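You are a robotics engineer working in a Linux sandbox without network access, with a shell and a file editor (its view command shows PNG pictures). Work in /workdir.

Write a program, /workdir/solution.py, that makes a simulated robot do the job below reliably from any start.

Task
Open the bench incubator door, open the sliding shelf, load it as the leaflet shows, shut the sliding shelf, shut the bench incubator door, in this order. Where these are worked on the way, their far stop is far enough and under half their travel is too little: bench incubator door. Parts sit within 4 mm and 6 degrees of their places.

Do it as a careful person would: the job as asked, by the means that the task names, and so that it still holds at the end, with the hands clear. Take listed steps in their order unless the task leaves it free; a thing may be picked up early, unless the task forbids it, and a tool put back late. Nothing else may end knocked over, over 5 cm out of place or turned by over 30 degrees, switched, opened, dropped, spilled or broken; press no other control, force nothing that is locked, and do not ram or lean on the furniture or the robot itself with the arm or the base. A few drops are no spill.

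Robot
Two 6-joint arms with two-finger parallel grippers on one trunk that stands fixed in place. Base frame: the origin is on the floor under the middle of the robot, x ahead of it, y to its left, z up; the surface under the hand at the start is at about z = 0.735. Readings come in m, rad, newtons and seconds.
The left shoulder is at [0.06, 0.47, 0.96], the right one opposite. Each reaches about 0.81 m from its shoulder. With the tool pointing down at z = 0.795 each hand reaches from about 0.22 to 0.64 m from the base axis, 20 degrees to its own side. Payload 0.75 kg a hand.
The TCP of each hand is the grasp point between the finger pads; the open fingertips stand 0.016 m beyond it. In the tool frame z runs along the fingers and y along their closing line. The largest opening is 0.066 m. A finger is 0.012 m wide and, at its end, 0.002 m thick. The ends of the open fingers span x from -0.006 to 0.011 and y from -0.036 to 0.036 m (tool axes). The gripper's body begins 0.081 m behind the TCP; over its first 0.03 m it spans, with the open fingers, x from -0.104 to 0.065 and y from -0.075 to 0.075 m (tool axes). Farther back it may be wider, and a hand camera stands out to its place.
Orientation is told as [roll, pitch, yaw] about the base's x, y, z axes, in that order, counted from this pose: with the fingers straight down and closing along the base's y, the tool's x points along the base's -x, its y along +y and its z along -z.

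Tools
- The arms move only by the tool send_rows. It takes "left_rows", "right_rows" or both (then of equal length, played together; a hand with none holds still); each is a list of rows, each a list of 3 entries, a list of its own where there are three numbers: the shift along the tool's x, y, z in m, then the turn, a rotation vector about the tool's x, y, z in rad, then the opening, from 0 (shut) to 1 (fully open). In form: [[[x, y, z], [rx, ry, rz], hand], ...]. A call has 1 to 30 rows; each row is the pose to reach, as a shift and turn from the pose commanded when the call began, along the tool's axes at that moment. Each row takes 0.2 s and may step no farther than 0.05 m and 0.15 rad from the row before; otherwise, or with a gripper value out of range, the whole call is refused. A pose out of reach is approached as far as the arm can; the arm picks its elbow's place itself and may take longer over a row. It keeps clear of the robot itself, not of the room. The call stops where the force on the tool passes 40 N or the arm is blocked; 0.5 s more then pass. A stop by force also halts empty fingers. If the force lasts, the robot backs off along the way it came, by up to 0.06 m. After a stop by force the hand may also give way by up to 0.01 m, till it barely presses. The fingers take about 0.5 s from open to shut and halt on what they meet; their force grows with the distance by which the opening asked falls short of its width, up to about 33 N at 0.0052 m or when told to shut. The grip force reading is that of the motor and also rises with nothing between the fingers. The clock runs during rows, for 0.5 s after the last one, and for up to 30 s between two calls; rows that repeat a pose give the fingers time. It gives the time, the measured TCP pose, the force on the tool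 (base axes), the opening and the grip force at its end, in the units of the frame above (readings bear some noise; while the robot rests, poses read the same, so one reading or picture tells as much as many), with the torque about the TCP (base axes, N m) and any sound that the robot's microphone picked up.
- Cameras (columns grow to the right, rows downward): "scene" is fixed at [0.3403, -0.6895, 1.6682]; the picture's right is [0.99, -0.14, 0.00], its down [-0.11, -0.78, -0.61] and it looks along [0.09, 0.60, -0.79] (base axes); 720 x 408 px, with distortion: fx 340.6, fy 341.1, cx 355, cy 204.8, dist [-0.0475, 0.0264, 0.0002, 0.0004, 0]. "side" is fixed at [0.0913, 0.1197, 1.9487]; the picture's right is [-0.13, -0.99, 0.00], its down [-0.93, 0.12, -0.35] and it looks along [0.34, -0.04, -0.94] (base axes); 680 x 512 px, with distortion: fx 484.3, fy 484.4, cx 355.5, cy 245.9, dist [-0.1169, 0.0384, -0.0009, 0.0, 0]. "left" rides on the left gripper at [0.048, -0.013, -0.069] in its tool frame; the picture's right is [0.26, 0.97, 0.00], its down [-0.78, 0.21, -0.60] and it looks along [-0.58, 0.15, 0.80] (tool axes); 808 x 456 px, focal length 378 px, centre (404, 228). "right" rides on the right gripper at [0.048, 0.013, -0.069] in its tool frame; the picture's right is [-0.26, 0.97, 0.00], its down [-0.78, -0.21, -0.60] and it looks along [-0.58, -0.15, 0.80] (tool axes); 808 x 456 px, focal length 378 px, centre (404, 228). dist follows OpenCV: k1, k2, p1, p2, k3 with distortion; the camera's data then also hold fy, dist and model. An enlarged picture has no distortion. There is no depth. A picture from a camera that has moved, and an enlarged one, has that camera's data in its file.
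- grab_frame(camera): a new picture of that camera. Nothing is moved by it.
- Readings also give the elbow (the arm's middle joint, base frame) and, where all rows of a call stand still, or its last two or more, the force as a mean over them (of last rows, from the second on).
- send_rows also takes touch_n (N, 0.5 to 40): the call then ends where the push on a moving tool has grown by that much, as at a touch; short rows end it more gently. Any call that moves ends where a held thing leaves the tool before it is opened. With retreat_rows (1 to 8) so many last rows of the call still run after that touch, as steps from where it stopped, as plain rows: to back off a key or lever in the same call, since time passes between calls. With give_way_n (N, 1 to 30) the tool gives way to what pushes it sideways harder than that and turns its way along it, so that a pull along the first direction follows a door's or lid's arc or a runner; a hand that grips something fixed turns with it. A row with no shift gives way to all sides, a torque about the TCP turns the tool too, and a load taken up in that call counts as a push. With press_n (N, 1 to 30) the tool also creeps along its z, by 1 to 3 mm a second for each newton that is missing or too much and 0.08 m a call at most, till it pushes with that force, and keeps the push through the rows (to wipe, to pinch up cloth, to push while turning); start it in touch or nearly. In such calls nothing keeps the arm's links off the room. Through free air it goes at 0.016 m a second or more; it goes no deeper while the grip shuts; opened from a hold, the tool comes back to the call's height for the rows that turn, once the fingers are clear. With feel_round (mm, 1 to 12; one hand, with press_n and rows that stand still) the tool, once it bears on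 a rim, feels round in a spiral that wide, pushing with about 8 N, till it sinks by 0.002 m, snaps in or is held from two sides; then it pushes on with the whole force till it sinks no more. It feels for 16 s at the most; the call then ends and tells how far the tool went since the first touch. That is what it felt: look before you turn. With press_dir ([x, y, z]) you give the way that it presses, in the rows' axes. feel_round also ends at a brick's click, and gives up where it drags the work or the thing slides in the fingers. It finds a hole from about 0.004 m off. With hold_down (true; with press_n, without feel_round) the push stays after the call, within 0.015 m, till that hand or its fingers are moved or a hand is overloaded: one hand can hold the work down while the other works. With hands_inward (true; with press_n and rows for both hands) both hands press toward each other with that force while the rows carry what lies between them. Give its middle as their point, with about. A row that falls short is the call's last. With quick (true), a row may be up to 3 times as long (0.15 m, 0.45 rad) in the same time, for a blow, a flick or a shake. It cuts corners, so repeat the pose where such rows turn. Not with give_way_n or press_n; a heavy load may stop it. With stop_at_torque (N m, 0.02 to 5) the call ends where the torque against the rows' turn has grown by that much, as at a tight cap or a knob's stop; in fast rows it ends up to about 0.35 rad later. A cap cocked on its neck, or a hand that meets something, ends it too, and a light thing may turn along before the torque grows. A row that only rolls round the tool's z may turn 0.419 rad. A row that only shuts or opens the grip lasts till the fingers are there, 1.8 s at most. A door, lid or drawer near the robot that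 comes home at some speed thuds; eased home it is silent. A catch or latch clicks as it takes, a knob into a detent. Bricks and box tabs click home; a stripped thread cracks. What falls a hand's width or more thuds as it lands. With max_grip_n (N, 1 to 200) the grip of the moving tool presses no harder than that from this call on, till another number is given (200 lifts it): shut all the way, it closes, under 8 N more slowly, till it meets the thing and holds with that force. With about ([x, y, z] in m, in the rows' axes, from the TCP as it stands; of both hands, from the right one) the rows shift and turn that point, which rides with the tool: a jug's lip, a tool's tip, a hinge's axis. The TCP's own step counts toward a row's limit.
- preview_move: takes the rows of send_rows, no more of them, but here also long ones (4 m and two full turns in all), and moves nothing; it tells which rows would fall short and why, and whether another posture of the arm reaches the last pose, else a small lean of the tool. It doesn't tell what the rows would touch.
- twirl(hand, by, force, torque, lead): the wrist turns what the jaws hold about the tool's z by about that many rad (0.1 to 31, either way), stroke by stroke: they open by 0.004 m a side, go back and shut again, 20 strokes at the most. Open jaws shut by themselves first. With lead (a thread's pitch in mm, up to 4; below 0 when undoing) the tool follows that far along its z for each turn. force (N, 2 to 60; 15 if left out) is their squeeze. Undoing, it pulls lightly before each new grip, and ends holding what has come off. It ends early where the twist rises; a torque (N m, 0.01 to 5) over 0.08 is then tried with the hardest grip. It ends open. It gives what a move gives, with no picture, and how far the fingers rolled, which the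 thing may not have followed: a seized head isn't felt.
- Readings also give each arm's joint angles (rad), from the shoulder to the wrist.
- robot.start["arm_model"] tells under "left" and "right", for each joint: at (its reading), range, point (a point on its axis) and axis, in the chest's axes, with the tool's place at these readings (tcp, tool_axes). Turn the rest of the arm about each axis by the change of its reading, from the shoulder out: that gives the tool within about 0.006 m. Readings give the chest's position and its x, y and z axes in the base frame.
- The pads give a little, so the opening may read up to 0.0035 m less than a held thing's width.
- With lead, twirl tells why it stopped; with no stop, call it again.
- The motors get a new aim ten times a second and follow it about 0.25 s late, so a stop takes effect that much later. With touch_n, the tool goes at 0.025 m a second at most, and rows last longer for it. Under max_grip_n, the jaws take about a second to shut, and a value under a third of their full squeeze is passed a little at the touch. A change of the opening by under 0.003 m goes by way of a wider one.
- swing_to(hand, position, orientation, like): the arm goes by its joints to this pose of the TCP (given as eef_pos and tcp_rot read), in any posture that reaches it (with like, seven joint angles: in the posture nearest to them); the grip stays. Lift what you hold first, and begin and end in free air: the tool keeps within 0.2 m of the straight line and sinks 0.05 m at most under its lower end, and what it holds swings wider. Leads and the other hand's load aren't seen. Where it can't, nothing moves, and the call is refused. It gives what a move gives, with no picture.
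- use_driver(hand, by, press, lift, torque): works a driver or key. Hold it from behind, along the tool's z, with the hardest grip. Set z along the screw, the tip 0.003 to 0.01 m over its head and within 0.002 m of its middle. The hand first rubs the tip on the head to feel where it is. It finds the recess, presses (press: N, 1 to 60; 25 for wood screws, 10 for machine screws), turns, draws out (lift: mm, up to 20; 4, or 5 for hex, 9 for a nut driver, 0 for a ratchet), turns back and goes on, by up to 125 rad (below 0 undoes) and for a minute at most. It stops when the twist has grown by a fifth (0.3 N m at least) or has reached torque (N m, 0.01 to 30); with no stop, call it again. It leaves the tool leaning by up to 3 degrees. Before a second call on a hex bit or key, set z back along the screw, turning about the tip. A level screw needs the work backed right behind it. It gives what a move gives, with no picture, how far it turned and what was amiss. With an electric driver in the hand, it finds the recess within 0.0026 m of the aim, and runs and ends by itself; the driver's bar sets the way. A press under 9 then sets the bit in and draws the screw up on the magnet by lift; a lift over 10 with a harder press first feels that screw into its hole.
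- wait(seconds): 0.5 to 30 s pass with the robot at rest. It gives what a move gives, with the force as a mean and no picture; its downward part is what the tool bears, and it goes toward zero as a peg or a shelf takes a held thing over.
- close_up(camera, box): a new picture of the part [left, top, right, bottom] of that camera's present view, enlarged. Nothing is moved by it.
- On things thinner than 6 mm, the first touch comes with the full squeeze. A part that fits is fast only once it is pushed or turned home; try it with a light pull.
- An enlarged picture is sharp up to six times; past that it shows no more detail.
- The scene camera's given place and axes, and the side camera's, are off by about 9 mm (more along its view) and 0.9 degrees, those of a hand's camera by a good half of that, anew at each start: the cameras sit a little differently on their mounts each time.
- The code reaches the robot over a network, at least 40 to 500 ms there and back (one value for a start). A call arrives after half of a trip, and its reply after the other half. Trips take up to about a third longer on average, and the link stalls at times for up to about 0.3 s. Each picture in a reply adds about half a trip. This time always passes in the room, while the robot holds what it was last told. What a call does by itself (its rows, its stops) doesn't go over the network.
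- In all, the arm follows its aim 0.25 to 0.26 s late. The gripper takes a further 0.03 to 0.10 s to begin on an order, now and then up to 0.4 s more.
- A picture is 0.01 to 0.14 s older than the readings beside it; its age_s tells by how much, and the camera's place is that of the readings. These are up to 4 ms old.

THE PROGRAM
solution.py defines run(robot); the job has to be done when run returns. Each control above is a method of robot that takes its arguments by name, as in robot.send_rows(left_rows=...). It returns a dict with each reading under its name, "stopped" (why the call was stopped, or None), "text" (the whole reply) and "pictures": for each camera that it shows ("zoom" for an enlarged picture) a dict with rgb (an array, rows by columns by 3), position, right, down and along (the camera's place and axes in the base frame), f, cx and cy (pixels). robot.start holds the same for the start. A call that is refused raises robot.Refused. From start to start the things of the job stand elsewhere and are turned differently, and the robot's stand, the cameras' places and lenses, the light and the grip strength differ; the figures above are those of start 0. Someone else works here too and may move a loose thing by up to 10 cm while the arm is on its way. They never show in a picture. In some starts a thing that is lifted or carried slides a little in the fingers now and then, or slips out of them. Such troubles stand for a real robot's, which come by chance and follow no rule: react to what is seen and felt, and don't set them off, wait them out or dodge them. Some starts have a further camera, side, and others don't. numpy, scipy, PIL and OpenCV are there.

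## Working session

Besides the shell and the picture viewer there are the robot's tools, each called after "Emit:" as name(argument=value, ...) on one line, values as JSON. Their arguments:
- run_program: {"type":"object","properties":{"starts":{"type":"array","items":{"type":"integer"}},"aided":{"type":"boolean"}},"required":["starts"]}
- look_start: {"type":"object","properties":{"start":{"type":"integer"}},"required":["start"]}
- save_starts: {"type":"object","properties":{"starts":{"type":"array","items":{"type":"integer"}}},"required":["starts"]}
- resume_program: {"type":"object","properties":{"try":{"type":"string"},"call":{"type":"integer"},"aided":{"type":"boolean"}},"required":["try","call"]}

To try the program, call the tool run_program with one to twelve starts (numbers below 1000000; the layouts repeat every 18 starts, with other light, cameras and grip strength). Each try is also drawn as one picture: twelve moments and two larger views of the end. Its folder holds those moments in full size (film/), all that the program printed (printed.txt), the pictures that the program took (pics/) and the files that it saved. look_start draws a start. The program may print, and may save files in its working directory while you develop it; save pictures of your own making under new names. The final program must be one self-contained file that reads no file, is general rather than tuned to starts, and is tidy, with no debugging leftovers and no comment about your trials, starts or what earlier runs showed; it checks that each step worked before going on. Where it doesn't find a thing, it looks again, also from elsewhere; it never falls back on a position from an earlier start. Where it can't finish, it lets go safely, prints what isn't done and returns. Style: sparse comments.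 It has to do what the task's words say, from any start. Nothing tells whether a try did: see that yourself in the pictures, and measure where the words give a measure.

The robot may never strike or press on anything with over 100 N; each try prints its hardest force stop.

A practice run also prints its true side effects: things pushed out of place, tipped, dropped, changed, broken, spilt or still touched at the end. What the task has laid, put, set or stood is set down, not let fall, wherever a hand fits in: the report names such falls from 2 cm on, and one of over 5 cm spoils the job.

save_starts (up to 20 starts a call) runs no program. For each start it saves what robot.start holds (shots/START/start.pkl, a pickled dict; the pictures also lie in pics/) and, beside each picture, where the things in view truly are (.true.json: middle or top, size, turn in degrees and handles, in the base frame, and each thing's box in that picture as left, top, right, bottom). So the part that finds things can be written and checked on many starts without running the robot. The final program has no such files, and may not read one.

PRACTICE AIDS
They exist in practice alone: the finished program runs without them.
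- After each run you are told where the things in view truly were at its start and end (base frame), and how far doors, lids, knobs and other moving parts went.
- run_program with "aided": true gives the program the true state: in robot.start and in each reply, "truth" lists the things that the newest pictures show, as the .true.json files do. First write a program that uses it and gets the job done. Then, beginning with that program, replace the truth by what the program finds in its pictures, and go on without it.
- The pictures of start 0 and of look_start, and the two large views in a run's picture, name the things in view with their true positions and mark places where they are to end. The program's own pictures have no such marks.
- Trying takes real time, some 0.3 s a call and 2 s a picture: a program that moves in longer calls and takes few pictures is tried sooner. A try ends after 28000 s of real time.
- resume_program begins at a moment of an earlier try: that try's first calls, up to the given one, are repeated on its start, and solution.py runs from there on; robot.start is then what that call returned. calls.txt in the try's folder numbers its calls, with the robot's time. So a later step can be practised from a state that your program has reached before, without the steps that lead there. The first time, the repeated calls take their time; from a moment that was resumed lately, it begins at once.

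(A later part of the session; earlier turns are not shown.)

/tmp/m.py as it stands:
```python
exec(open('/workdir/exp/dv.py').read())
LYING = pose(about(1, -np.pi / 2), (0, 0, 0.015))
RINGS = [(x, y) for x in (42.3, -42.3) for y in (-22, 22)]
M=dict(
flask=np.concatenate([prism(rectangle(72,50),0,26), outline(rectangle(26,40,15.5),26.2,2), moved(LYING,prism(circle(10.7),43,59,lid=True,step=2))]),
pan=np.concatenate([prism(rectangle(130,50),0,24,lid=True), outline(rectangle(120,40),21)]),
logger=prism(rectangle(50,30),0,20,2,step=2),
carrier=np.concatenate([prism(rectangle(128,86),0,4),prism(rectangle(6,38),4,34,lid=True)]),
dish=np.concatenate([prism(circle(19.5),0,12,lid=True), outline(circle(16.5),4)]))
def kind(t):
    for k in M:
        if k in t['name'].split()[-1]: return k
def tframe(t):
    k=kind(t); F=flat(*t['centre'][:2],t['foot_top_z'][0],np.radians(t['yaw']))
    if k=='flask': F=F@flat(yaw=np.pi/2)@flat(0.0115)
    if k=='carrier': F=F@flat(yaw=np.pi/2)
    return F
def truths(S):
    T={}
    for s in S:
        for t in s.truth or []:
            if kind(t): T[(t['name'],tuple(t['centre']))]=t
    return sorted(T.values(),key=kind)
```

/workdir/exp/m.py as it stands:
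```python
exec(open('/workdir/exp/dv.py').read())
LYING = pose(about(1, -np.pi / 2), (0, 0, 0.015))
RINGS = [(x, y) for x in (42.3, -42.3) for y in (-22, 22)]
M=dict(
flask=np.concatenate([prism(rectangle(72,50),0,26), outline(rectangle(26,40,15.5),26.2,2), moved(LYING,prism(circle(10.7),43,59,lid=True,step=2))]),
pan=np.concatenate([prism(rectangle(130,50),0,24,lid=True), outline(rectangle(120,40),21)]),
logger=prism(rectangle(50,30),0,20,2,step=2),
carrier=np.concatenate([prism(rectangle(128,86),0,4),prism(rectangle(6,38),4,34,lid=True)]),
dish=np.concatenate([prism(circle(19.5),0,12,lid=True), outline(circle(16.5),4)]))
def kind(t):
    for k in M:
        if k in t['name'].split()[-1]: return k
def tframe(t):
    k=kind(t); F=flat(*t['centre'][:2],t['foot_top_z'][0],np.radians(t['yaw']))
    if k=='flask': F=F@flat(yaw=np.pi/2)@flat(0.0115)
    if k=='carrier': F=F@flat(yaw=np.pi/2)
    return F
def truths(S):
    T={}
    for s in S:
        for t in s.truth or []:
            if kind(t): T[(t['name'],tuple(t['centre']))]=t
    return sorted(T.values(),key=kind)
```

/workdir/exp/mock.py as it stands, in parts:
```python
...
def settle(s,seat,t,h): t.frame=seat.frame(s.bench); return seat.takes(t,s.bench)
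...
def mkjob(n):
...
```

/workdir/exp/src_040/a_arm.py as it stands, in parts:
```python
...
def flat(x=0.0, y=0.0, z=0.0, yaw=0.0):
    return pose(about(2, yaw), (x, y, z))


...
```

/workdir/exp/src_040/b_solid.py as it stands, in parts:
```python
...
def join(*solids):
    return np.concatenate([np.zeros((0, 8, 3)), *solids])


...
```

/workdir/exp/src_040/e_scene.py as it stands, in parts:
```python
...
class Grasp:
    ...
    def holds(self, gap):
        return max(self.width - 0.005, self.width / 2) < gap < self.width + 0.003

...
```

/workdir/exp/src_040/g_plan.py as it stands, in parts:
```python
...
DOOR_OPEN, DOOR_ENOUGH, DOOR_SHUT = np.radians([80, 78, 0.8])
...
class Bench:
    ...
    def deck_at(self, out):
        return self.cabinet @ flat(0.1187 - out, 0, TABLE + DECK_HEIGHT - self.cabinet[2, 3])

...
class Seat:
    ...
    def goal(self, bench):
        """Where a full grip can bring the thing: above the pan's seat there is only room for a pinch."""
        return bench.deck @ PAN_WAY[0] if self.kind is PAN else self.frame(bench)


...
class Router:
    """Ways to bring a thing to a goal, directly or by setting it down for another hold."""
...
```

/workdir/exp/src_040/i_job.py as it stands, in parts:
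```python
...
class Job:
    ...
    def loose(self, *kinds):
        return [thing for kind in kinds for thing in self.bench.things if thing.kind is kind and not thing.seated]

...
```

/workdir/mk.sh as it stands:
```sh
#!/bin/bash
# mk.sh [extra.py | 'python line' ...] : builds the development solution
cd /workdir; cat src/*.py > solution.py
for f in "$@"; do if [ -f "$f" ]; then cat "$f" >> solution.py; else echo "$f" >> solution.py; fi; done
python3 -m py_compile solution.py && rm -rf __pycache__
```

View /workdir/v/around.png

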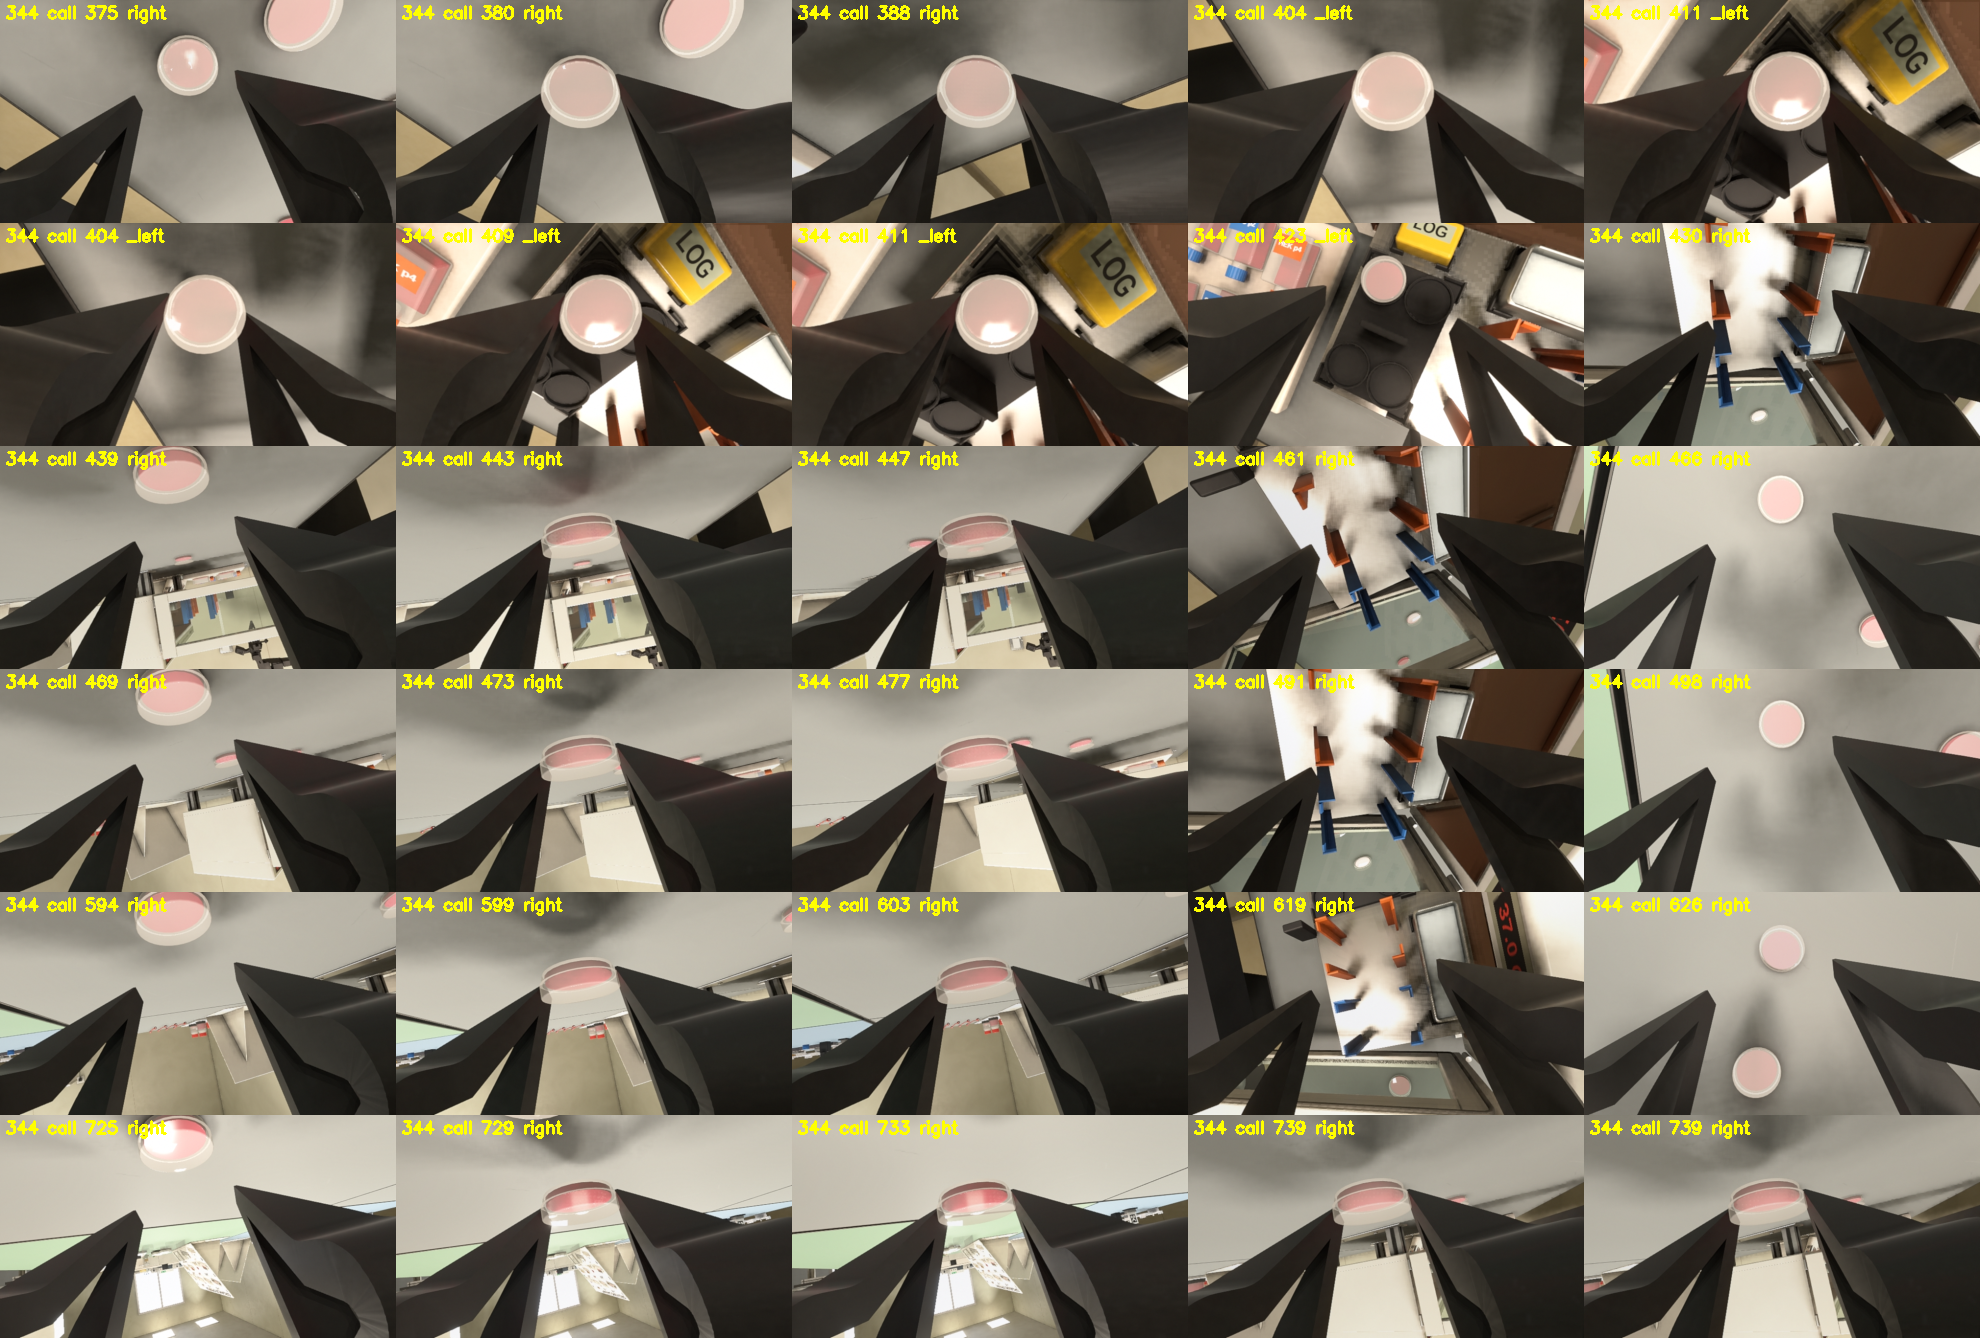

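```bash
cd /workdir; cat src/e_scene.py; sed -n 60,125p src/i_job.py
```

```text
# ---------------------------------------------------------------- what is on the bench

TABLE, TABLE_EDGE = 0.735, 0.2
TRAY_HEIGHT, DECK_HEIGHT = 0.024, 0.088
LIGHT, PINK, ORANGE, YELLOW = np.array([(0.6, 0.6, 0.6), (1.4, -1, -0.4), (1, 0, -1), (0.5, 0.5, -1)])
BLUE = -ORANGE


class Nest:
    """Four corner guides on the shelf, in mm."""

    def __init__(self, x, y, length, width, arm, height, tint):
        self.frame, self.height = flat(x / 1000, y / 1000), height / 1000
        shape = np.array([(0, 0), (0, -arm), (2.3, -arm), (2.3, 2.3), (-arm, 2.3), (-arm, 0)]) + [length / 2, width / 2]
        corners = [(shape * [i, j] + [x, y], i * j) for i in (1, -1) for j in (1, -1)]
        self.edges = tinted(tint, *[prism(corner[::way], 0, height) for corner, way in corners])
        self.solid = join(*[block(*corner[[k, 3]].T, (0, height)) for corner, _ in corners for k in (1, 5)])


NESTS = {"pan": Nest(64.2, -52.6, 53, 133, 16, 7.5, -LIGHT), "logger": Nest(74.5, 89, 33, 53, 10, 7, -LIGHT),
         "carrier": Nest(-17.7, 89, 131, 89, 16, 6, -LIGHT), "orange": Nest(-20, -12.7, 75.3, 53.3, 10, 60.5, ORANGE),
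         "blue": Nest(-20, -99, 75.3, 53.3, 10, 60.5, BLUE)}
WELLS = np.array([(1, 1, 1), (1, -1, 1), (-1, -1, 1), (-1, 1, 1)]) * [0.0414, 0.0218, 0.006]
WELL_DEPTH = 0.0032

SHELF = join(block((-90, 92), (-138, 138), (-4, 0)), *[nest.solid for nest in NESTS.values()])
SHELF_HANDLE = block((-115, -91), (27, 35), (0, 37))
SHELF_EDGES = np.concatenate([nest.edges for nest in NESTS.values()])

FRONT = pose(np.array([[0, 0, -1], [-1, 0, 0], [0, 1, 0]]))
CABINET = join(block((0, 245), (-164, 164), (204, 239)), block((0, 245), (-164, 164), (0, 79)),
               block((0, 245), (146, 164), (0, 239)), block((0, 245), (-164, -146), (0, 239)),
               block((225, 245), (-164, 164), (0, 239)), block((-10, 4), (-177, -163), (65, 207)))
CABINET_EDGES = moved(FRONT, tinted(-LIGHT, outline(rectangle(52, 16.2, 65.1, 224.1), 0.4),
                                    outline(rectangle(52, 16.2, 123.4, 224.1), 0.4),
                                    outline(rectangle(322, 21.5, 0, 222), 0.4, 6)))
DOOR = block((-14, 1), (8.5, 335), (65, 206))
DOOR_HANDLE = block((-53, -14), (303, 317), (100, 192))
DOOR_EDGES = tinted(LIGHT, outline(rectangle(14.6, 326.2, -6.8, 171.6), 206.6, 4))

# The robot's platform and the table; then, in the incubator's frame, the wall and the leaflet's stand.
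GROUND = join(block((-200, 182), (-900, 900), (0, 838)),
              block((1000 * TABLE_EDGE, 1000), (-900, 900), (0, 1000 * TABLE)))
ROOM = join(block((-600, 500), (640, 900), (0, 900)), block((10, 300), (195, 640), (0, 85)),
            block((70, 300), (195, 640), (0, 285)))


class Grasp:
    """A hold with the pads, bite above their tips, at (x, y, z) of a thing (mm).

    A held thing can slide, swing about the closing line and, by give, turn about the other two axes.
    A thing with flat sides squares up to rolled fingers as they close.
    """

    def __init__(self, width, x, z, pitch, flip=0, yaw=0.0, roll=0.0, y=0.0, bite=5, slack=14, cost=0.0,
                 give=(0.01, 0.01), squares=False):
        self.pads = flat(PAD, 0, TIP - bite / 1000) @ pose(DOWN @ about(2, flip * np.pi) @ about(1, -pitch))
        self.tool, self.closed = (pose(about(2, yaw) @ about(0, [roll, 0 if squares else roll]),
                                       np.array([x, y, z]) / 1000) @ inverse(self.pads))
        self.play = np.array([0.006, 0.001, 0.006, give[0], 0.17, give[1]])
        self.width, self.ajar, self.wide = np.array([width, width + 4, width + slack]) / 1000
        self.cost = cost + 2 * pitch ** 2 + 2 * roll ** 2 + abs(x) / 20
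        self.args = (width, x, round(z), float(pitch), flip, round(yaw, 1), roll)  # DEV

    def holds(self, gap):
        return max(self.width - 0.005, self.width / 2) < gap < self.width + 0.003

    def kept(self, tool, pivot):
        return tool

    def on(self, frames):
        return frames @ self.tool

    def height(self, solid, tool, held, before, frame):
        """How far a thing is above a frame, with what it has given way in the fingers since before."""
        return (tool - frame @ inverse(before))[2, 3] + carry(tool @ (held - before), solid)[..., 2].max()

    def fit(self, kind, shot, held, blockers):
        """The fit of a thing that was held so. The more it would have given way, the better the fit must be."""
        pads = shot.tool @ self.pads

        def attempt(share, *change):
            guess = pads @ twist(self.play * [0, 0, *change, 0]) @ inverse(self.pads) @ held
            return kind.fit(guess, [shot], self.play * share, blockers, pads)

        fit, slid = attempt(0.25, 0, 0, 0), attempt(1, 0, 0, 0)
        if slid.support > fit.support + 0.06:
            fit = slid
        if fit.support > GOOD_FIT:
            return fit
        far = best_fit([attempt(1, 0, x, y) for x in (-3, 0, 3) for y in (-3, -1.5, 0, 1.5, 3)]
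                       + [attempt(1, z, 0, 0) for z in (-1, -2, -3)])
        return far if far.support > GOOD_FIT + 0.1 and far.count > 0.7 * fit.count else fit


class Pinch(Grasp):
    """A weak hold in tight room: the hand keeps its pitch, however the thing swings."""

    def on(self, frames):
        pads = self.tool @ self.pads
        return pose(about(2, yaw_of(frames)) @ pads[:3, :3], (frames @ pads)[..., :3, 3]) @ inverse(self.pads)

    def kept(self, tool, pivot):
        swing = np.arctan2(tool[2, 0], -tool[2, 2]) - np.arctan2(self.tool[2, 0], -self.tool[2, 2])
        line = pose(tool[:3, :3], pivot)
        return line @ pose(about(1, -swing)) @ inverse(line) @ tool

    def height(self, solid, tool, held, before, frame):
        return carry(tool @ held - frame, solid)[..., 2].max()


class Kind:
    """A sort of thing. Its mark is the patch by which it is spotted: tint, outline and place (mm).

    Its lies are its frames on a level floor: upright, then as it may have fallen (quarter turns about z and y).
    """

    def __init__(self, name, tint, mark, mark_at, edges, solid, turns, grasps, raised=0.0, falls=(), sideways=None):
        self.name, self.tint, self.mark, self.mark_at = name, tint, mark, np.array(mark_at) / 1000
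        self.edges, self.solid, self.grasps = np.concatenate(edges), join(*solid), grasps
        self.sideways = np.concatenate(sideways or edges)
        self.turns = flat(yaw=np.arange(turns) * 2 * np.pi / turns)
        self.round, self.raised, self.lies = turns > 2, raised, [flat()]
        for spin, tip in falls:
            rotation = about(1, tip * np.pi / 2) @ about(2, spin * np.pi / 2)
            corners = self.solid.reshape(-1, 3) @ rotation.T
            self.lies.append(pose(rotation, -np.r_[corners.mean(0)[:2], corners[:, 2].min()]))

    def edges_at(self, frame):
        return self.edges if abs(frame[2, 2]) > 0.5 else self.sideways

    def lying(self, lie):
        """The sort of thing that this one looks like when it lies so."""
        other = copy.copy(self)
        other.edges = moved(lie, self.edges_at(lie))
        if abs(lie[2, 2]) < 0.5:
            size = np.ptp(carry(lie, self.solid), axis=(0, 1))
            other.mark, other.mark_at, other.round = rectangle(*1000 * size[:2]), 0.8 * size * UP, False
        return other

    def fit(self, guess, shots, spread, blockers, basis=None):
        """The best fit near a guess, whichever way round the thing's print lies."""
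        turns = self.turns[:1] if self.round else self.turns
        blockers = blockers if self.round else join(blockers, carry(guess, self.solid[1:]))
        return best_fit(Fit(moved(half, self.edges_at(guess)), guess, shots, spread, blockers, basis) for half in turns)

    def fit_leaning(self, guess, shots, blockers):
        """The best fit near a guess, for a thing that may lean on something."""
        spread = [0.006, 0.006, 0.006, 0.12, 0.12, 0 if self.round else 0.1]
        fit = self.fit(guess, shots, spread, blockers)
        if fit.support > GOOD_FIT + 0.1:
            return fit
        leaning = best_fit(self.fit(guess @ twist(np.r_[0, 0, 0.006, tilt, 0]), shots, spread, blockers)
                           for tilt in circle(0.22, count=8))
        return leaning if leaning.support > fit.support + 0.1 else fit


def flask(name, tint):
    cap = moved(pose(about(1, -np.pi / 2), (0, 0, 0.0147)), prism(circle(10.4, count=24), 43, 58.5, step=1.5))
    liquid = prism(rectangle(67.3, 44.1), 1.6, 6.4)
    grasps = [Grasp(50, x, z, pitch, flip, cost=z / 6 - 2)
              for x in (-10, 0, 8) for z in (14, 20) for pitch in LEANS for flip in (0, 1)]
    grasps += [Grasp(21, -51, 14.7, pitch, flip, roll=roll, bite=4.5, slack=8, cost=15 + 60 * flip, give=(0.12, 0.02))
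               for pitch in (0, -0.2, -0.35, -0.45, -0.55, -0.7) for roll in (0.55, 0, -0.3, -0.45, -0.55, -0.65)
               for flip in (0, 1)]
    return Kind(name + " flask", tint, rectangle(25.9, 39.8), (15, 0, 26.3),
                [tinted(tint, outline(rectangle(25.9, 39.8, 15), 26.3, 1.5), cap),
                 tinted(PINK, liquid[liquid[:, 0, 0] < -0.01])],
                [block((-36, 36), (-25, 25), (0, 26)), block((-59, -36), (-10.5, 10.5), (4, 25.5))],
                1, grasps, raised=TRAY_HEIGHT)


def wick():
    """The outline of the pan's white wick. Seen at a slant, its near side is bounded by the rim."""
    own, rim = outline(rectangle(120.5, 41), 19.4), outline(rectangle(125, 45), 23.5)
    own[:, 3], own[:, 4, 0] = unit(2 * own[:, 3] - UP), True
    rim[:, 2] = rim[:, 3] = unit(2 * rim[:, 3] - UP)
    own[:, 4, 2] = rim[:, 4, 2] = True
    return tinted(LIGHT, own, rim)


LEANS = (-0.75, -0.5, -0.25, 0, 0.25, 0.5, 0.75)
STEEP = np.outer((1, -1), (0.65, 0.79, 0.92, 1.57, 2.22, 2.36, 2.49)).ravel()
FLASKS = {"orange": flask("orange", ORANGE), "blue": flask("blue", BLUE)}
LOGGER = Kind("logger", YELLOW + LIGHT / 3, rectangle(49, 29), (0, 0, 17),
              [tinted(YELLOW + LIGHT / 3, prism(rectangle(50, 30), 0, 20, 3.5, 1.5)),
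               tinted(-YELLOW, outline(rectangle(38.2, 16.3, 0, 4.5), 20, 1.5))],
              [block((-25, 25), (-15, 15), (0, 20))], 2,
              [Grasp(width, 0, z, pitch, yaw=yaw, cost=z / 6 - 2 + 15 * (pitch > 0.6))
               for width, yaw in ((30, 0), (50, np.pi / 2)) for z in (12, 15) for pitch in LEANS + (-0.62, 0.62)]
              + [Grasp(width, 0, 10 + 2 * np.cos(pitch), pitch, yaw=yaw, cost=60)
                 for width, yaw in ((30, 0), (50, np.pi / 2)) for pitch in STEEP],
              falls=((1, 1), (3, 1), (0, 1), (2, 1), (0, 2)))
PAN = Kind("pan", LIGHT / 2, rectangle(123, 43), (0, 0, 20), [wick()], [block((-65, 65), (-25, 25), (0, 24))], 2,
           [Grasp(50, x, 12, pitch) for x in (-30, 0, 30) for pitch in LEANS]
           + [Grasp(50, 0, 17, 0, roll=roll, cost=60, give=(0.1, 0.01), squares=True) for roll in (-0.2, 0.2)]
           + [Grasp(2.4, 64, 24.2, pitch, flip, np.pi / 2, cost=150, give=(0.12, 0.1))
              for pitch in (-0.52, 0.52) for flip in (0, 1)])
PAN_PINCH = Pinch(2.4, 64, 24.2, 0.52, 1, np.pi / 2, y=-12, give=(0.12, 0.1))
PAN_WAY = np.array([flat(-0.012, 0.089), flat(0.029, 0.1, 0, 0.3), flat(0.07, 0.06, 0, 0.38)]) @ flat(yaw=np.pi / 2)
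CARRIER = Kind("carrier", -LIGHT / 2, rectangle(128, 86), (0, 0, 4),
               [tinted(-LIGHT, outline(rectangle(128, 86), 4))],
               [block((-64, 64), (-43, 43), (0, 4)), block((-3, 3), (-19, 19), (0, 34))], 2,
               [Grasp(6, 0, 20, pitch, yaw=np.pi / 2) for pitch in LEANS]
               + [Grasp(38, 0, 20, pitch, cost=25) for pitch in LEANS])
AGAR = outline(circle(16.9, count=60), 4.5)
DISH = Kind("dish", PINK + LIGHT / 3, circle(18.3), (0, 0, 7),
            [tinted(PINK, AGAR, moved(pose(DOWN, 0.0065 * UP), AGAR)), tinted(LIGHT, prism(circle(19.25), 4.5, 12))],
            [block((-19.3, 19.3), (-8, 8), (0, 12), flat(yaw=k * np.pi / 4)) for k in range(4)], 24,
            [Grasp(38.5, 0, 10 + 3 * abs(pitch), pitch) for pitch in (-0.45, -0.3, -0.15, 0, 0.15, 0.3, 0.45)]
            + [Grasp(38.5, 0, 6 + 6 * np.cos(pitch), pitch, cost=60) for pitch in STEEP], falls=((0, 1), (0, 2)),
            sideways=[tinted(2 * PINK, prism(circle(16.7, count=60), 1, 4.5)), prism(circle(19.25), 4.5, 12)])
STOCK = {PAN: 1, CARRIER: 1, LOGGER: 1, DISH: 4, FLASKS["orange"]: 3, FLASKS["blue"]: 3}
        bench.tray = block(*np.c_[flasks.min(0) - 20, flasks.max(0) + 20][:2], (0, flasks[:, 2].min()))
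        self.bench = self.left.bench = self.right.bench = bench

    def swing_door(self, hand, angles):
        """Lead the door by its handle through these angles, till it stays behind or its catch has taken."""
        bench = self.bench
        hand.opening = 0.036
        hold = bench.door_at(bench.angle) @ DOOR_HOLD
        hand.travel(shifted(hold, 0.06 * UP))
        hand.reach(hold)
        hand.grip(0)
        start, clicks = bench.angle - bench.bearing(hand.tool), hand.link.clicks
        try:
            if not 0.008 < hand.gap < 0.015:
                raise Retry("the grip missed the door's handle")
            for before, angle in itertools.pairwise([bench.angle, *angles]):
                arc = [bench.door_at(step) @ DOOR_HOLD for step in np.linspace(before, angle, 12)[1:]]
                hand.follow(hand.angles(arc), 0.012)
                dbg('   door', np.degrees([angle, start + bench.bearing(hand.tool)]), hand.force)  # DEV
                lag = (angle - start - bench.bearing(hand.tool)) * np.sign(angle - before)
                if (lag > 0.013 and angle != angles[0]) or (hand.link.clicks > clicks and angle < 0.003):
                    break
        finally:
            bench.angle = start + bench.bearing(hand.tool)
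            hand.release(0.036, 0.05)
            self.see_door(hand)

    def see_door(self, hand):
        bench = self.bench
        frame = bench.door_at(bench.angle)
        for shot in itertools.islice(hand.views(carry(frame, DOOR_EDGES[DOOR_EDGES[:, 0, 1] > 0.2, 0])), 3):
            fit = Fit(DOOR_EDGES, frame, [shot], [0, 0, 0, 0, 0, 0.06], bench.solids())
            dbg('   see door', round(fit.support, 2), fit.count, np.degrees([bench.angle, bench.angle + fit.change[5]]), moving())  # DEV
            if fit.support > GOOD_FIT:
                bench.angle += fit.change[5]
                return

    def halfway(self):
        """The angle of the door at which its handle is as near to one arm as to the other."""
        return min(np.linspace(0.3, 1.2, 30), key=lambda angle: abs((self.bench.door_at(angle) @ DOOR_HOLD)[1, 3]))

    def bring_door(self, angles):
        """Swing the door to these angles, each arm doing its own part of the way."""
        halfway, way = self.halfway(), 1 if angles[0] > 1.2 else -1
        first, second = self.hands[::way]
        if (halfway - self.bench.angle) * way > 0.1:
            self.swing_door(first, [halfway])
        if abs(angles[0] - halfway) > 0.1:
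            self.swing_door(second, angles)

    def open_door(self):
        self.bring_door(np.radians(np.arange(78, 96, 0.7)))
        if self.bench.angle < DOOR_ENOUGH:
            raise Retry("the door is not open far enough")

    def shut_door(self):
        if self.bench.angle > DOOR_SHUT:
            self.bring_door(np.radians(np.arange(1.5, -3, -0.7)))
        if self.bench.angle > DOOR_SHUT:
            raise Retry("the door is not shut")

    def slide_shelf(self, places):
        """Lead the shelf by its handle through these places, till it meets a stop. Tells whether it did."""
        bench, hand = self.bench, self.left
        self.hand_shelf_to(hand)
        hand.opening = 0.03
```

```bash
cd /workdir; sed -n 95,319p src/a_arm.py; cat src/z_dev.py
```

```text
# ---------------------------------------------------------------- arms

class Link:
    """The robot together with its latest readings."""

    def __init__(self, robot):
        self.robot = robot
        self.readings, self.clicks = robot.start, 0

    def call(self, name, **arguments):
        try:
            reply = getattr(self.robot, name)(**arguments)
        except self.robot.Refused as refusal:
            raise Retry(f"{name} was refused: {refusal}") from None
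        if "time_s" in reply:
            self.readings = reply
        self.clicks += "click" in str(reply.get("heard"))
        return reply


class Arm:
    """One arm, steered in true joint angles: the readings plus the calibrated offsets."""

    def __init__(self, link, name):
        self.link, self.name = link, name
        self.side = 1 if name == "left" else -1
        start = link.robot.start
        model = start["arm_model"][name]
        points = np.array(model["point"])
        upper = points[3] - points[1]
        self.shoulder = points[1] + start["chest position"]
        self.upper, self.fore = norm(upper), norm(points[5] - points[3])
        self.hand = norm(model["tcp"] - points[5])
        self.crook = np.arccos(upper[2] / self.upper) - model["at"][1]
        self.limits = np.array(model["range"])[[0, 1, 3, 4, 5, 6]] + [0.17, -0.17]
        self.offsets = np.zeros(6)
        self.mount = self.given_mount = inverse(self.read_pose()) @ given_camera(start["pictures"][name])
        self.ordered = self.open_shot = None
        self.opening = SPAN
        self.heading = np.zeros(6)
        self.trim = np.zeros(6)
        self.aimed = self.q

    def frames(self, q):
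        """Tool pose, a point on each joint's axis, and the axes."""
        q = np.asarray(q, float)
        waist = about(2, q[..., 0])
        fore = waist @ about(1, q[..., 1] + q[..., 2])
        rolled = fore @ about(2, q[..., 3])
        tool = rolled @ about(1, q[..., 4]) @ about(2, q[..., 5])
        elbow = self.shoulder + self.upper * (waist @ about(1, q[..., 1] + self.crook))[..., 2]
        wrist = elbow + self.fore * fore[..., 2]
        shoulder = np.broadcast_to(self.shoulder, elbow.shape)
        points = np.stack([shoulder, shoulder, elbow, wrist, wrist, wrist], -2)
        axes = np.stack([waist[..., 2], waist[..., 1], waist[..., 1],
                         fore[..., 2], rolled[..., 1], tool[..., 2]], -2)
        return pose(tool, wrist + self.hand * tool[..., 2]), points, axes

    def forward(self, q):
        return self.frames(q)[0]

    def angles(self, tool):
        tool = np.asarray(tool)
        reach = tool[..., :3, 3] - self.hand * tool[..., :3, 2] - self.shoulder
        cosine = (norm(reach) ** 2 - self.upper ** 2 - self.fore ** 2) / (2 * self.upper * self.fore)
        bend = np.arccos(np.clip(cosine, -1, 1))
        waist = np.arctan2(reach[..., 1], reach[..., 0])
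        lean = (np.arctan2(norm(reach[..., :2]), reach[..., 2])
                - np.arctan2(self.fore * np.sin(bend), self.upper + self.fore * np.cos(bend)))
        rest = np.swapaxes(about(2, waist) @ about(1, lean + bend), -1, -2) @ tool[..., :3, :3]
        return np.stack([waist, lean - self.crook, bend + self.crook,
                         np.arctan2(rest[..., 1, 2], rest[..., 0, 2]),
                         np.arccos(np.clip(rest[..., 2, 2], -1, 1)),
                         np.arctan2(rest[..., 2, 1], -rest[..., 2, 0])], -1)

    def allows(self, q, slack=0.0):
        inside = (q > self.limits[:, 0] - slack) & (q < self.limits[:, 1] + slack)
        return inside.all(-1) & (q[..., 2] - self.crook > 0.52 - slack) & (q[..., 4] > 0.3 - slack)

    def read_pose(self):
        readings = self.link.readings
        rotation = Rotation.from_euler("xyz", readings[self.name + "_tcp_rot"]).as_matrix() @ DOWN
        return pose(rotation, readings[self.name + "_eef_pos"])

    @property
    def q(self):
        return self.angles(self.read_pose()) + self.offsets

    @property
    def tool(self):
        return self.forward(self.q)

    @property
    def gap(self):
        return self.link.readings[self.name + "_opening"]

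    @property
    def force(self):
        return np.array(self.link.readings[self.name + "_wrist_force"])

    def order_for(self, q, heading):
        """The pose to command so that sag and friction leave the joints at q."""
        tool, points, axes = self.frames(q)
        weights = ((2, 7.8, (points[1] + points[2]) / 2), (3, 8.8, (points[2] + points[3]) / 2),
                   (5, 8.8, carry(tool, [-0.01, 0, -0.11])))
        torque = np.zeros(6)
        for joints, weight, place in weights:
            torque[:joints] += (axes * np.cross(place - points, [0, 0, -weight])).sum(1)[:joints]
        sag = torque * [0, 0.003, 0.0022, 0.011, 0, 0]
        friction = np.abs(torque) * [0, 0.0016, 0, 0, 0, 0] + [0.0037, 0.008, 0.009, 0.0027, 0.004, 0.0035]
        return self.forward(q - self.offsets - sag + friction * heading + self.trim)

    def resync(self):
        """Make the commanded pose known again, where the arm stands."""
        self.heading, self.trim, self.aimed = np.zeros(6), np.zeros(6), self.q
        order = self.order_for(self.q, self.heading)
        angles = Rotation.from_matrix(order[:3, :3] @ DOWN).as_euler("xyz")
        self.ordered = self.read_pose()
        self.link.call("swing_to", hand=self.name, position=order[:3, 3].tolist(), orientation=angles.tolist())
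        self.ordered = order

    def play(self, path):
        """Send one row for each set of joint angles."""
        if self.ordered is None:
            self.resync()
        orders, last = [self.ordered], self.aimed
        for q in path:
            self.heading = np.clip(self.heading + (q - last) / 0.0005, -1, 1)
            order, last = self.order_for(q, self.heading), q
            step = inverse(orders[-1]) @ order
            count = int(max(norm(step[:3, 3]) / 0.048, norm(rotvec(step[:3, :3])) / 0.145))
            orders.extend(between(orders[-1], order, count + 2)[1:])
        self.aimed = last
        for first in range(1, len(orders), 30):
            self.send(orders[first:first + 30])

    def send(self, orders):
        steps = inverse(self.ordered) @ np.array(orders)
        rows = [[step[:3, 3].tolist(), rotvec(step[:3, :3]).tolist(), self.opening / SPAN] for step in steps]
        reply = self.link.call("send_rows", **{self.name + "_rows": rows})
        self.ordered = None if reply["stopped"] else orders[-1]
        if reply["stopped"]:
            self.aimed = self.q
            raise Retry(f"the {self.name} arm was stopped: {reply['stopped']}")

    def follow(self, corners, pace=0.035):
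        """Go through joint angles, easing in and out; pace is the longest step of a row."""
        corners = np.vstack([self.aimed, corners])
        steps = np.diff(corners, axis=0)
        sizes = np.maximum(norm(steps * [0.5, 0.4, 0.3, 0.2, 0.2, 0]), 0.27 * np.abs(steps[:, 0] - steps[:, 5]))
        along = np.r_[0, np.cumsum(sizes + 1e-9)]
        for count in itertools.count(2):
            row = np.arange(count)
            speeds = np.minimum(pace, np.minimum(0.008 * (row + 1) ** 1.3, 0.0012 * (count - row) ** 2))
            if speeds.sum() >= along[-1]:
                break
        marks = np.cumsum(speeds) / speeds.sum() * along[-1]
        self.play(np.stack([np.interp(marks, along, joint) for joint in corners.T], 1))

    def line(self, goal, pace=0.02):
        self.follow(self.angles(between(self.forward(self.aimed), goal, 9)[1:]), pace)

    def correct(self):
        """Push on with the joints that fell short, and bring back those that went too far."""
        error = self.aimed - self.q
        turning = (error * self.heading < 0.9 * np.abs(error)) & (np.abs(error) > 0.004)
        self.heading = np.where(turning, np.sign(error), self.heading)
        self.trim += 0.7 * error.clip(-0.008, 0.008) * ~turning
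        self.play([self.aimed] * 2)

    def relax(self):
        """Order the pose that the arm has, so that it stops pushing."""
        self.aimed, self.heading = self.q, np.zeros(6)
        self.play([self.aimed])

    def aim(self, goal, point):
        """Trim the wrist so that the shoulder alone takes a point of the hand to its place at goal.

        The heavy joints stick and slip, so they rest; a fading shake frees the light ones of friction.
        """
        self.aimed, self.heading = self.q, np.zeros(6)
        for done in range(9):
            q = self.q
            for _ in range(2):
                tool, points, axes = self.frames(q)
                here = carry(tool, point)
                effect = np.c_[np.cross(axes, here - points), 0.05 * axes[:, 2]].T * [0, 1, 0, 1, 1, 1]
                error = np.r_[carry(goal, point) - here, 0.05 * rotvec(goal[:3, :3] @ tool[:3, :3].T)[2]]
                q = q + np.linalg.solve(effect.T @ effect + 1e-4 * np.eye(6), effect.T @ error)
            change = np.clip((q - self.q) * WRIST, -0.05, 0.05)
            dbg('      aim', effect @ change * 1e3, (q - self.q) * 1e3)  # DEV
            if done and norm((effect @ change)[[0, 1, 3]]) < 0.00035 + 0.00006 * done:
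                break
            self.trim += (self.aimed - self.q) * (1 - 0.6 * WRIST)
            self.aimed = self.q + change
            self.send([self.order_for(self.aimed + WRIST * shake / 1000, self.heading)
                       for shake in (17, -17, 14, -13, 11, -10, 8, -6, 4, 0)])

    def dip(self, height):
        """Lower the hand to a height by the shoulder alone."""
        tool = self.forward(self.aimed)
        self.follow(self.aimed + np.eye(6)[1] * (tool[2, 3] - height) / norm((tool[:3, 3] - self.shoulder)[:2]), 0.003)

    def stir(self):
        """Feel for an opening: the wrist leads the fingertips out along a small spiral and back."""
        radii = np.r_[np.linspace(0.008, 0.021, 20), np.linspace(0.018, 0, 8)]
        self.send([self.order_for(self.aimed + radius * np.array([0, 0, 0, np.cos(row), np.sin(row), 0]), self.heading)
                   for row, radius in enumerate(radii)])

    def grip(self, opening):
        if self.ordered is None:
            self.resync()
        self.opening = float(np.clip(opening, 0, SPAN))
        self.send([self.ordered])

    def look(self):
        shot = Shot(self, self.link.call("grab_frame", camera=self.name)["pictures"][self.name])
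        if self.opening == SPAN:
            self.open_shot = shot
        return shot


def given_camera(picture):
    axes = np.stack([picture["right"], picture["down"], picture["along"]], 1)
    return pose(Rotation.from_matrix(axes).as_matrix(), picture["position"])


import glob, os, pickle, time, traceback
_run = run
def wrap(angle, period=2 * np.pi): return (angle + period / 2) % period - period / 2
_DBG = []
_S = dict(base=0, step=0, truth=[], job=None, t=0)
def dbg(*a):
    with open('dbg.txt', 'a') as f, np.printoptions(precision=1, suppress=True, linewidth=200, legacy='1.25'):
        print(f'[{_S["base"] + len(_DBG)}]', *[round(float(x), 4) if isinstance(x, float) else x for x in a], file=f)
def _to_truth():
    c = _S['job'].bench.cabinet
    return flat(0.51, round(c[1, 3] / 0.05) * 0.05, c[2, 3]) @ inverse(c)
def off(kind, frame):
    if not _S['truth'] or not _S['job'].bench: return ''
    F = _to_truth() @ frame
    if kind is None:
        o = [t['now'] for t in _S['truth'] if t['name'] == 'sliding shelf']
        return (F[:3, 3] - [0.6287 - o[0], round(F[1, 3] / 0.05) * 0.05, 0.823]) * 1e3 if o else ''
    T = [t for t in _S['truth'] if 'size' in t and 'centre' in t and t['name'].split()[-1] == kind.name.split()[-1]]
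    if not T: return ''
    P = kind.solid.reshape(-1, 3); c = carry(F, (P.min(0) + P.max(0)) / 2); t = min(T, key=lambda t: norm(c - t['centre']))
    yaw = np.radians(t['yaw'] + 90 * (kind.name[-5:] in ('flask', 'rrier')))
    return f"{((c - t['centre']) * 1e3).round(1).tolist()} {0 if kind.round else np.degrees(wrap(yaw_of(F) - yaw, np.pi)):.1f}deg tilt{t['tilt']}"
def moving(): return [t['now'] for t in _S['truth'] if 'now' in t]
def say(m): dbg('  MOVE', m.thing.kind.name, m.arm.name, round(m.cost), m.grasp.args, m.thing.frame[:2, 3] * 1e3, None if m.spot is None else (m.spot[:2, 3] * 1e3, round(float(yaw_of(m.spot)), 2)))
def checkpoint(job, name):
    job.left.link.call('wait', seconds=0.5)
    dbg('==== STEP', _S['step'], name, 't', _S['t'], 'cpu', round(time.process_time()))
    b = job.bench
    if b:
        pickle.dump({a.name: (a.offsets, a.mount, a.given_mount) for a in job.hands}, open('cal.pkl', 'wb'))
        pickle.dump(dict(step=_S['step'], bench={k: v for k, v in vars(b).items() if k != 'things'}, things=[(t.kind.name, t.frame) for t in b.things],
                         seats=[int(np.argmin([norm((t.frame - s.frame(b))[:3, 3]) + (t.kind is not s.kind) for t in b.things])) if s.filled else None for s in job.seats], loader=job.loader.name, drawn=job.drawn,
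                         hands=[{k: getattr(h, k) for k in ('offsets', 'mount', 'given_mount', 'opening')} for h in job.hands], start=_S['start']),
                    open(f'state_{_S["base"] + len(_DBG)}_{_S["t"]}.pkl', 'wb'))
    _S['step'] += 1
def restore(job, steps):
    _S['job'] = job; st = _S.get('state')
    if st:
        b = job.bench = job.left.bench = job.right.bench = Bench(st['bench']['cabinet']); vars(b).update(st['bench'])
        b.things = [Thing({k.name: k for k in STOCK}[n], f) for n, f in st['things']]
        for s, i in zip(job.seats, st['seats']):
            if i is not None: s.takes(b.things[i], b)
        job.loader = getattr(job, st.get('loader', 'left')); job.drawn = st.get('drawn', job.drawn)
        job.left.link.call('wait', seconds=0.5)
        for h, v in zip(job.hands, st['hands']): vars(h).update(v); h.aimed = h.q; h.open_shot = h.look()
        _S['step'] = st['step']
    steps = steps[_S['step']:globals().get('LAST_STEP')]
    return experiment(job, steps) or [] if 'experiment' in globals() else steps
def _strip(r):
    r = dict(r); r['pictures'] = {c: {a: b for a, b in p.items() if a != 'rgb'} for c, p in r.get('pictures', {}).items()}
    return r
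class _Spy:
    def __init__(s, robot):
        s._r = robot; s.start = robot.start; s.Refused = robot.Refused; s.last = _strip(robot.start)
        if robot.start.get('time_s', 1) > 0:
            f = min(sorted(glob.glob('/workdir/runs/*_' + os.getcwd().split('_')[-1] + '/state_*.pkl'))[::-1], key=lambda f: abs(float(f[:-4].split('_')[-1]) - robot.start['time_s']))
            _S['base'] = int(f.split('_')[-2]); _S['state'] = pickle.load(open(f, 'rb')); s.start = _S['state']['start']; dbg('resumed', f, robot.start['time_s'])
        _S['start'] = _strip(s.start)
    def __getattr__(s, name):
        def f(**k):
            try: r = getattr(s._r, name)(**k)
            except s.Refused as e:
                _DBG.append(dict(name=name, args=k, reply={'pictures': {}}, read=s.last)); dbg('REFUSED', name, e); raise
            if 'time_s' in r: s.last = _strip(r); _S['t'] = r['time_s']
            if r.get('truth'): _S['truth'] = r['truth']
            _DBG.append(dict(name=name, args=k, reply=_strip(r), read=s.last))
            odd = [l for l in r['text'].split('\n') if not l.startswith(('time_s', 'left_', 'right_', 'chest', 'left joints', 'right joints', 'taken', 'head pan', 'stops so far')) and 'times; it has' not in l]
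            if odd: dbg('REPLY', odd)
            return r
        return f
def run(robot):
    try: _run(_Spy(robot)); checkpoint(_S['job'], 'END')
    except Exception:
        dbg(traceback.format_exc()); print("CRASH")
    finally:
        dbg('cpu', time.process_time(), 'MB', __import__('resource').getrusage(0).ru_maxrss // 1024)
        pickle.dump((_S['start'], _DBG), open('log.pkl', 'wb'))
```

```bash
cd /workdir; ./mk.sh; cat > exp/q1.py <<'EOF'
exec(open('/workdir/exp/mock.py').read().split("if __name__")[0])
np.set_printoptions(precision=1,suppress=True,linewidth=200)
PARTS=['f1a','f1b','f2a','f2b','rail','motor','d405','cam','w1','w2','fo1','fo2']
for n in (2,):
  for y0 in (0,0.05):
   for out in (0.2,0.196,0.192,0.19,0.188,0.185):
    J=mkjob(n); b=J.bench; b.cabinet=flat(.51,y0,.735); b.angle=DOOR_OPEN; b.deck=b.deck_at(out)
    line=[]
    for k,s in enumerate(J.seats):
        t=J.loose(s.kind)[0]
        if k:
            R=Router(J.hands,t,s.goal(b),b,b)
            for side in (1,-1):
                c=np.where([a.side==side for a,_ in R.holds],R.there+R.own,1e5); i=c.argmin()
                line.append(f"{k+1 if side>0 else ''}{'L' if side>0 else 'R'}:{min(c[i],999):.0f}({R.holds[i][1].args[3]})")
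        settle(J,s,t,None)
    print(y0,out,' '.join(line),flush=True)
EOF
python3 exp/q1.py
```

```text
0 0.2 2L:27(-0.75) R:999(0.0) 3L:0(0.0) R:82(-0.75) 4L:6(0.15) R:148(-0.92) 5L:37(-0.45) R:162(-0.79) 6L:5(0.0) R:60(0.45) 7L:5(0.0) R:82(0.45) 8L:31(-0.35) R:81(-0.35) 9L:5(-0.5) R:52(-0.25) 10L:2(-0.5) R:52(-0.5) 11L:63(-0.7) R:107(-0.7) 12L:36(-0.45) R:82(-0.35) 13L:27(-0.55) R:60(0.25)
0 0.196 2L:31(-0.75) R:999(0.0) 3L:0(0.0) R:82(-0.75) 4L:6(0.15) R:149(-0.92) 5L:40(-0.45) R:160(-0.79) 6L:5(0.0) R:62(0.45) 7L:5(0.0) R:85(0.45) 8L:31(-0.35) R:81(-0.35) 9L:5(-0.5) R:52(-0.25) 10L:2(-0.5) R:52(-0.5) 11L:62(-0.7) R:105(-0.7) 12L:38(-0.35) R:82(-0.35) 13L:28(-0.55) R:59(0.25)
0 0.192 2L:39(0.75) R:999(0.0) 3L:0(0.0) R:82(-0.75) 4L:6(0.15) R:152(-0.92) 5L:46(-0.45) R:159(-0.79) 6L:5(0.0) R:64(0.45) 7L:5(0.0) R:88(0.45) 8L:31(-0.35) R:81(-0.35) 9L:5(-0.5) R:53(-0.25) 10L:2(-0.5) R:52(-0.5) 11L:62(-0.7) R:104(-0.7) 12L:38(-0.35) R:82(-0.35) 13L:30(-0.7) R:58(0.0)
0 0.19 2L:40(0.75) R:999(0.0) 3L:0(0.0) R:82(-0.75) 4L:6(0.3) R:153(-0.92) 5L:52(-0.45) R:159(-0.79) 6L:5(0.0) R:65(0.45) 7L:5(0.0) R:90(0.45) 8L:31(-0.35) R:81(-0.35) 9L:5(-0.5) R:54(-0.25) 10L:2(-0.5) R:52(-0.5) 11L:62(-0.7) R:104(-0.7) 12L:38(-0.35) R:82(-0.35) 13L:29(-0.7) R:57(0.0)
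0 0.188 2L:42(0.75) R:999(0.0) 3L:0(0.0) R:82(-0.75) 4L:6(0.3) R:154(-0.92) 5L:62(-0.45) R:158(-0.79) 6L:5(0.0) R:66(-0.45) 7L:5(0.0) R:92(0.45) 8L:31(-0.35) R:81(-0.35) 9L:5(-0.5) R:55(-0.5) 10L:2(-0.5) R:52(-0.5) 11L:62(-0.55) R:104(-0.55) 12L:38(-0.35) R:82(-0.35) 13L:28(-0.7) R:56(0.0)
0 0.185 2L:49(0.75) R:999(0.0) 3L:1(0.0) R:82(-0.75) 4L:6(0.3) R:157(-0.92) 5L:999(0.3) R:157(-0.79) 6L:5(0.0) R:66(-0.45) 7L:5(0.0) R:94(0.45) 8L:31(-0.35) R:81(-0.35) 9L:7(-0.5) R:55(-0.5) 10L:2(-0.5) R:52(-0.5) 11L:61(-0.55) R:103(-0.55) 12L:38(-0.35) R:82(-0.35) 13L:28(-0.7) R:55(0.0)
0.05 0.2 2L:27(-0.75) R:999(0.0) 3L:0(0.0) R:132(0.75) 4L:6(0.15) R:999(0.0) 5L:25(0.15) R:176(-0.79) 6L:5(0.0) R:137(0.92) 7L:5(0.0) R:154(0.79) 8L:9(0.0) R:81(-0.45) 9L:2(-0.25) R:76(-0.5) 10L:1(-0.25) R:52(-0.75) 11L:72(-0.7) R:108(-0.7) 12L:32(-0.35) R:82(-0.35) 13L:25(-0.45) R:74(0.0)
0.05 0.196 2L:31(-0.75) R:999(0.0) 3L:0(0.0) R:137(0.75) 4L:6(0.15) R:999(0.0) 5L:41(-0.45) R:180(-0.79) 6L:5(0.0) R:137(0.92) 7L:5(0.0) R:153(0.79) 8L:12(0.0) R:81(-0.45) 9L:2(-0.25) R:78(-0.5) 10L:1(-0.25) R:52(-0.75) 11L:71(-0.7) R:107(-0.7) 12L:32(-0.35) R:82(-0.35) 13L:25(-0.45) R:74(0.0)
0.05 0.192 2L:39(0.75) R:999(0.0) 3L:0(0.0) R:999(0.0) 4L:6(0.15) R:999(0.0) 5L:47(-0.45) R:185(-0.79) 6L:5(0.0) R:137(0.92) 7L:5(0.0) R:154(0.79) 8L:15(0.0) R:81(-0.45) 9L:2(-0.25) R:82(-0.5) 10L:1(-0.25) R:52(-0.75) 11L:70(-0.7) R:105(-0.55) 12L:32(-0.35) R:82(-0.35) 13L:25(-0.45) R:75(-0.45)
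0.05 0.19 2L:40(0.75) R:999(0.0) 3L:0(0.0) R:999(0.0) 4L:6(0.3) R:999(0.0) 5L:53(-0.45) R:187(-0.79) 6L:5(0.0) R:137(0.92) 7L:5(0.0) R:154(0.79) 8L:17(0.0) R:81(-0.45) 9L:2(-0.25) R:83(-0.55) 10L:1(-0.25) R:52(-0.75) 11L:69(-0.7) R:105(-0.55) 12L:32(-0.35) R:82(-0.35) 13L:25(-0.45) R:75(0.0)
0.05 0.188 2L:42(0.75) R:999(0.0) 3L:0(0.0) R:999(0.0) 4L:6(0.3) R:999(0.0) 5L:62(-0.45) R:190(-0.79) 6L:5(0.0) R:137(0.92) 7L:5(0.0) R:155(0.79) 8L:18(0.0) R:81(-0.45) 9L:2(-0.25) R:83(-0.55) 10L:1(-0.25) R:52(-0.75) 11L:69(-0.7) R:104(-0.55) 12L:32(-0.35) R:82(-0.35) 13L:25(-0.45) R:75(0.0)
0.05 0.185 2L:49(0.75) R:999(0.0) 3L:1(0.0) R:999(0.0) 4L:6(0.3) R:999(0.0) 5L:999(0.3) R:193(-0.79) 6L:5(0.0) R:137(0.92) 7L:5(0.0) R:157(0.79) 8L:21(0.0) R:82(-0.45) 9L:2(-0.25) R:83(-0.55) 10L:1(-0.25) R:53(-0.75) 11L:68(-0.7) R:103(-0.55) 12L:32(-0.35) R:82(-0.35) 13L:25(-0.45) R:74(-0.25)
```

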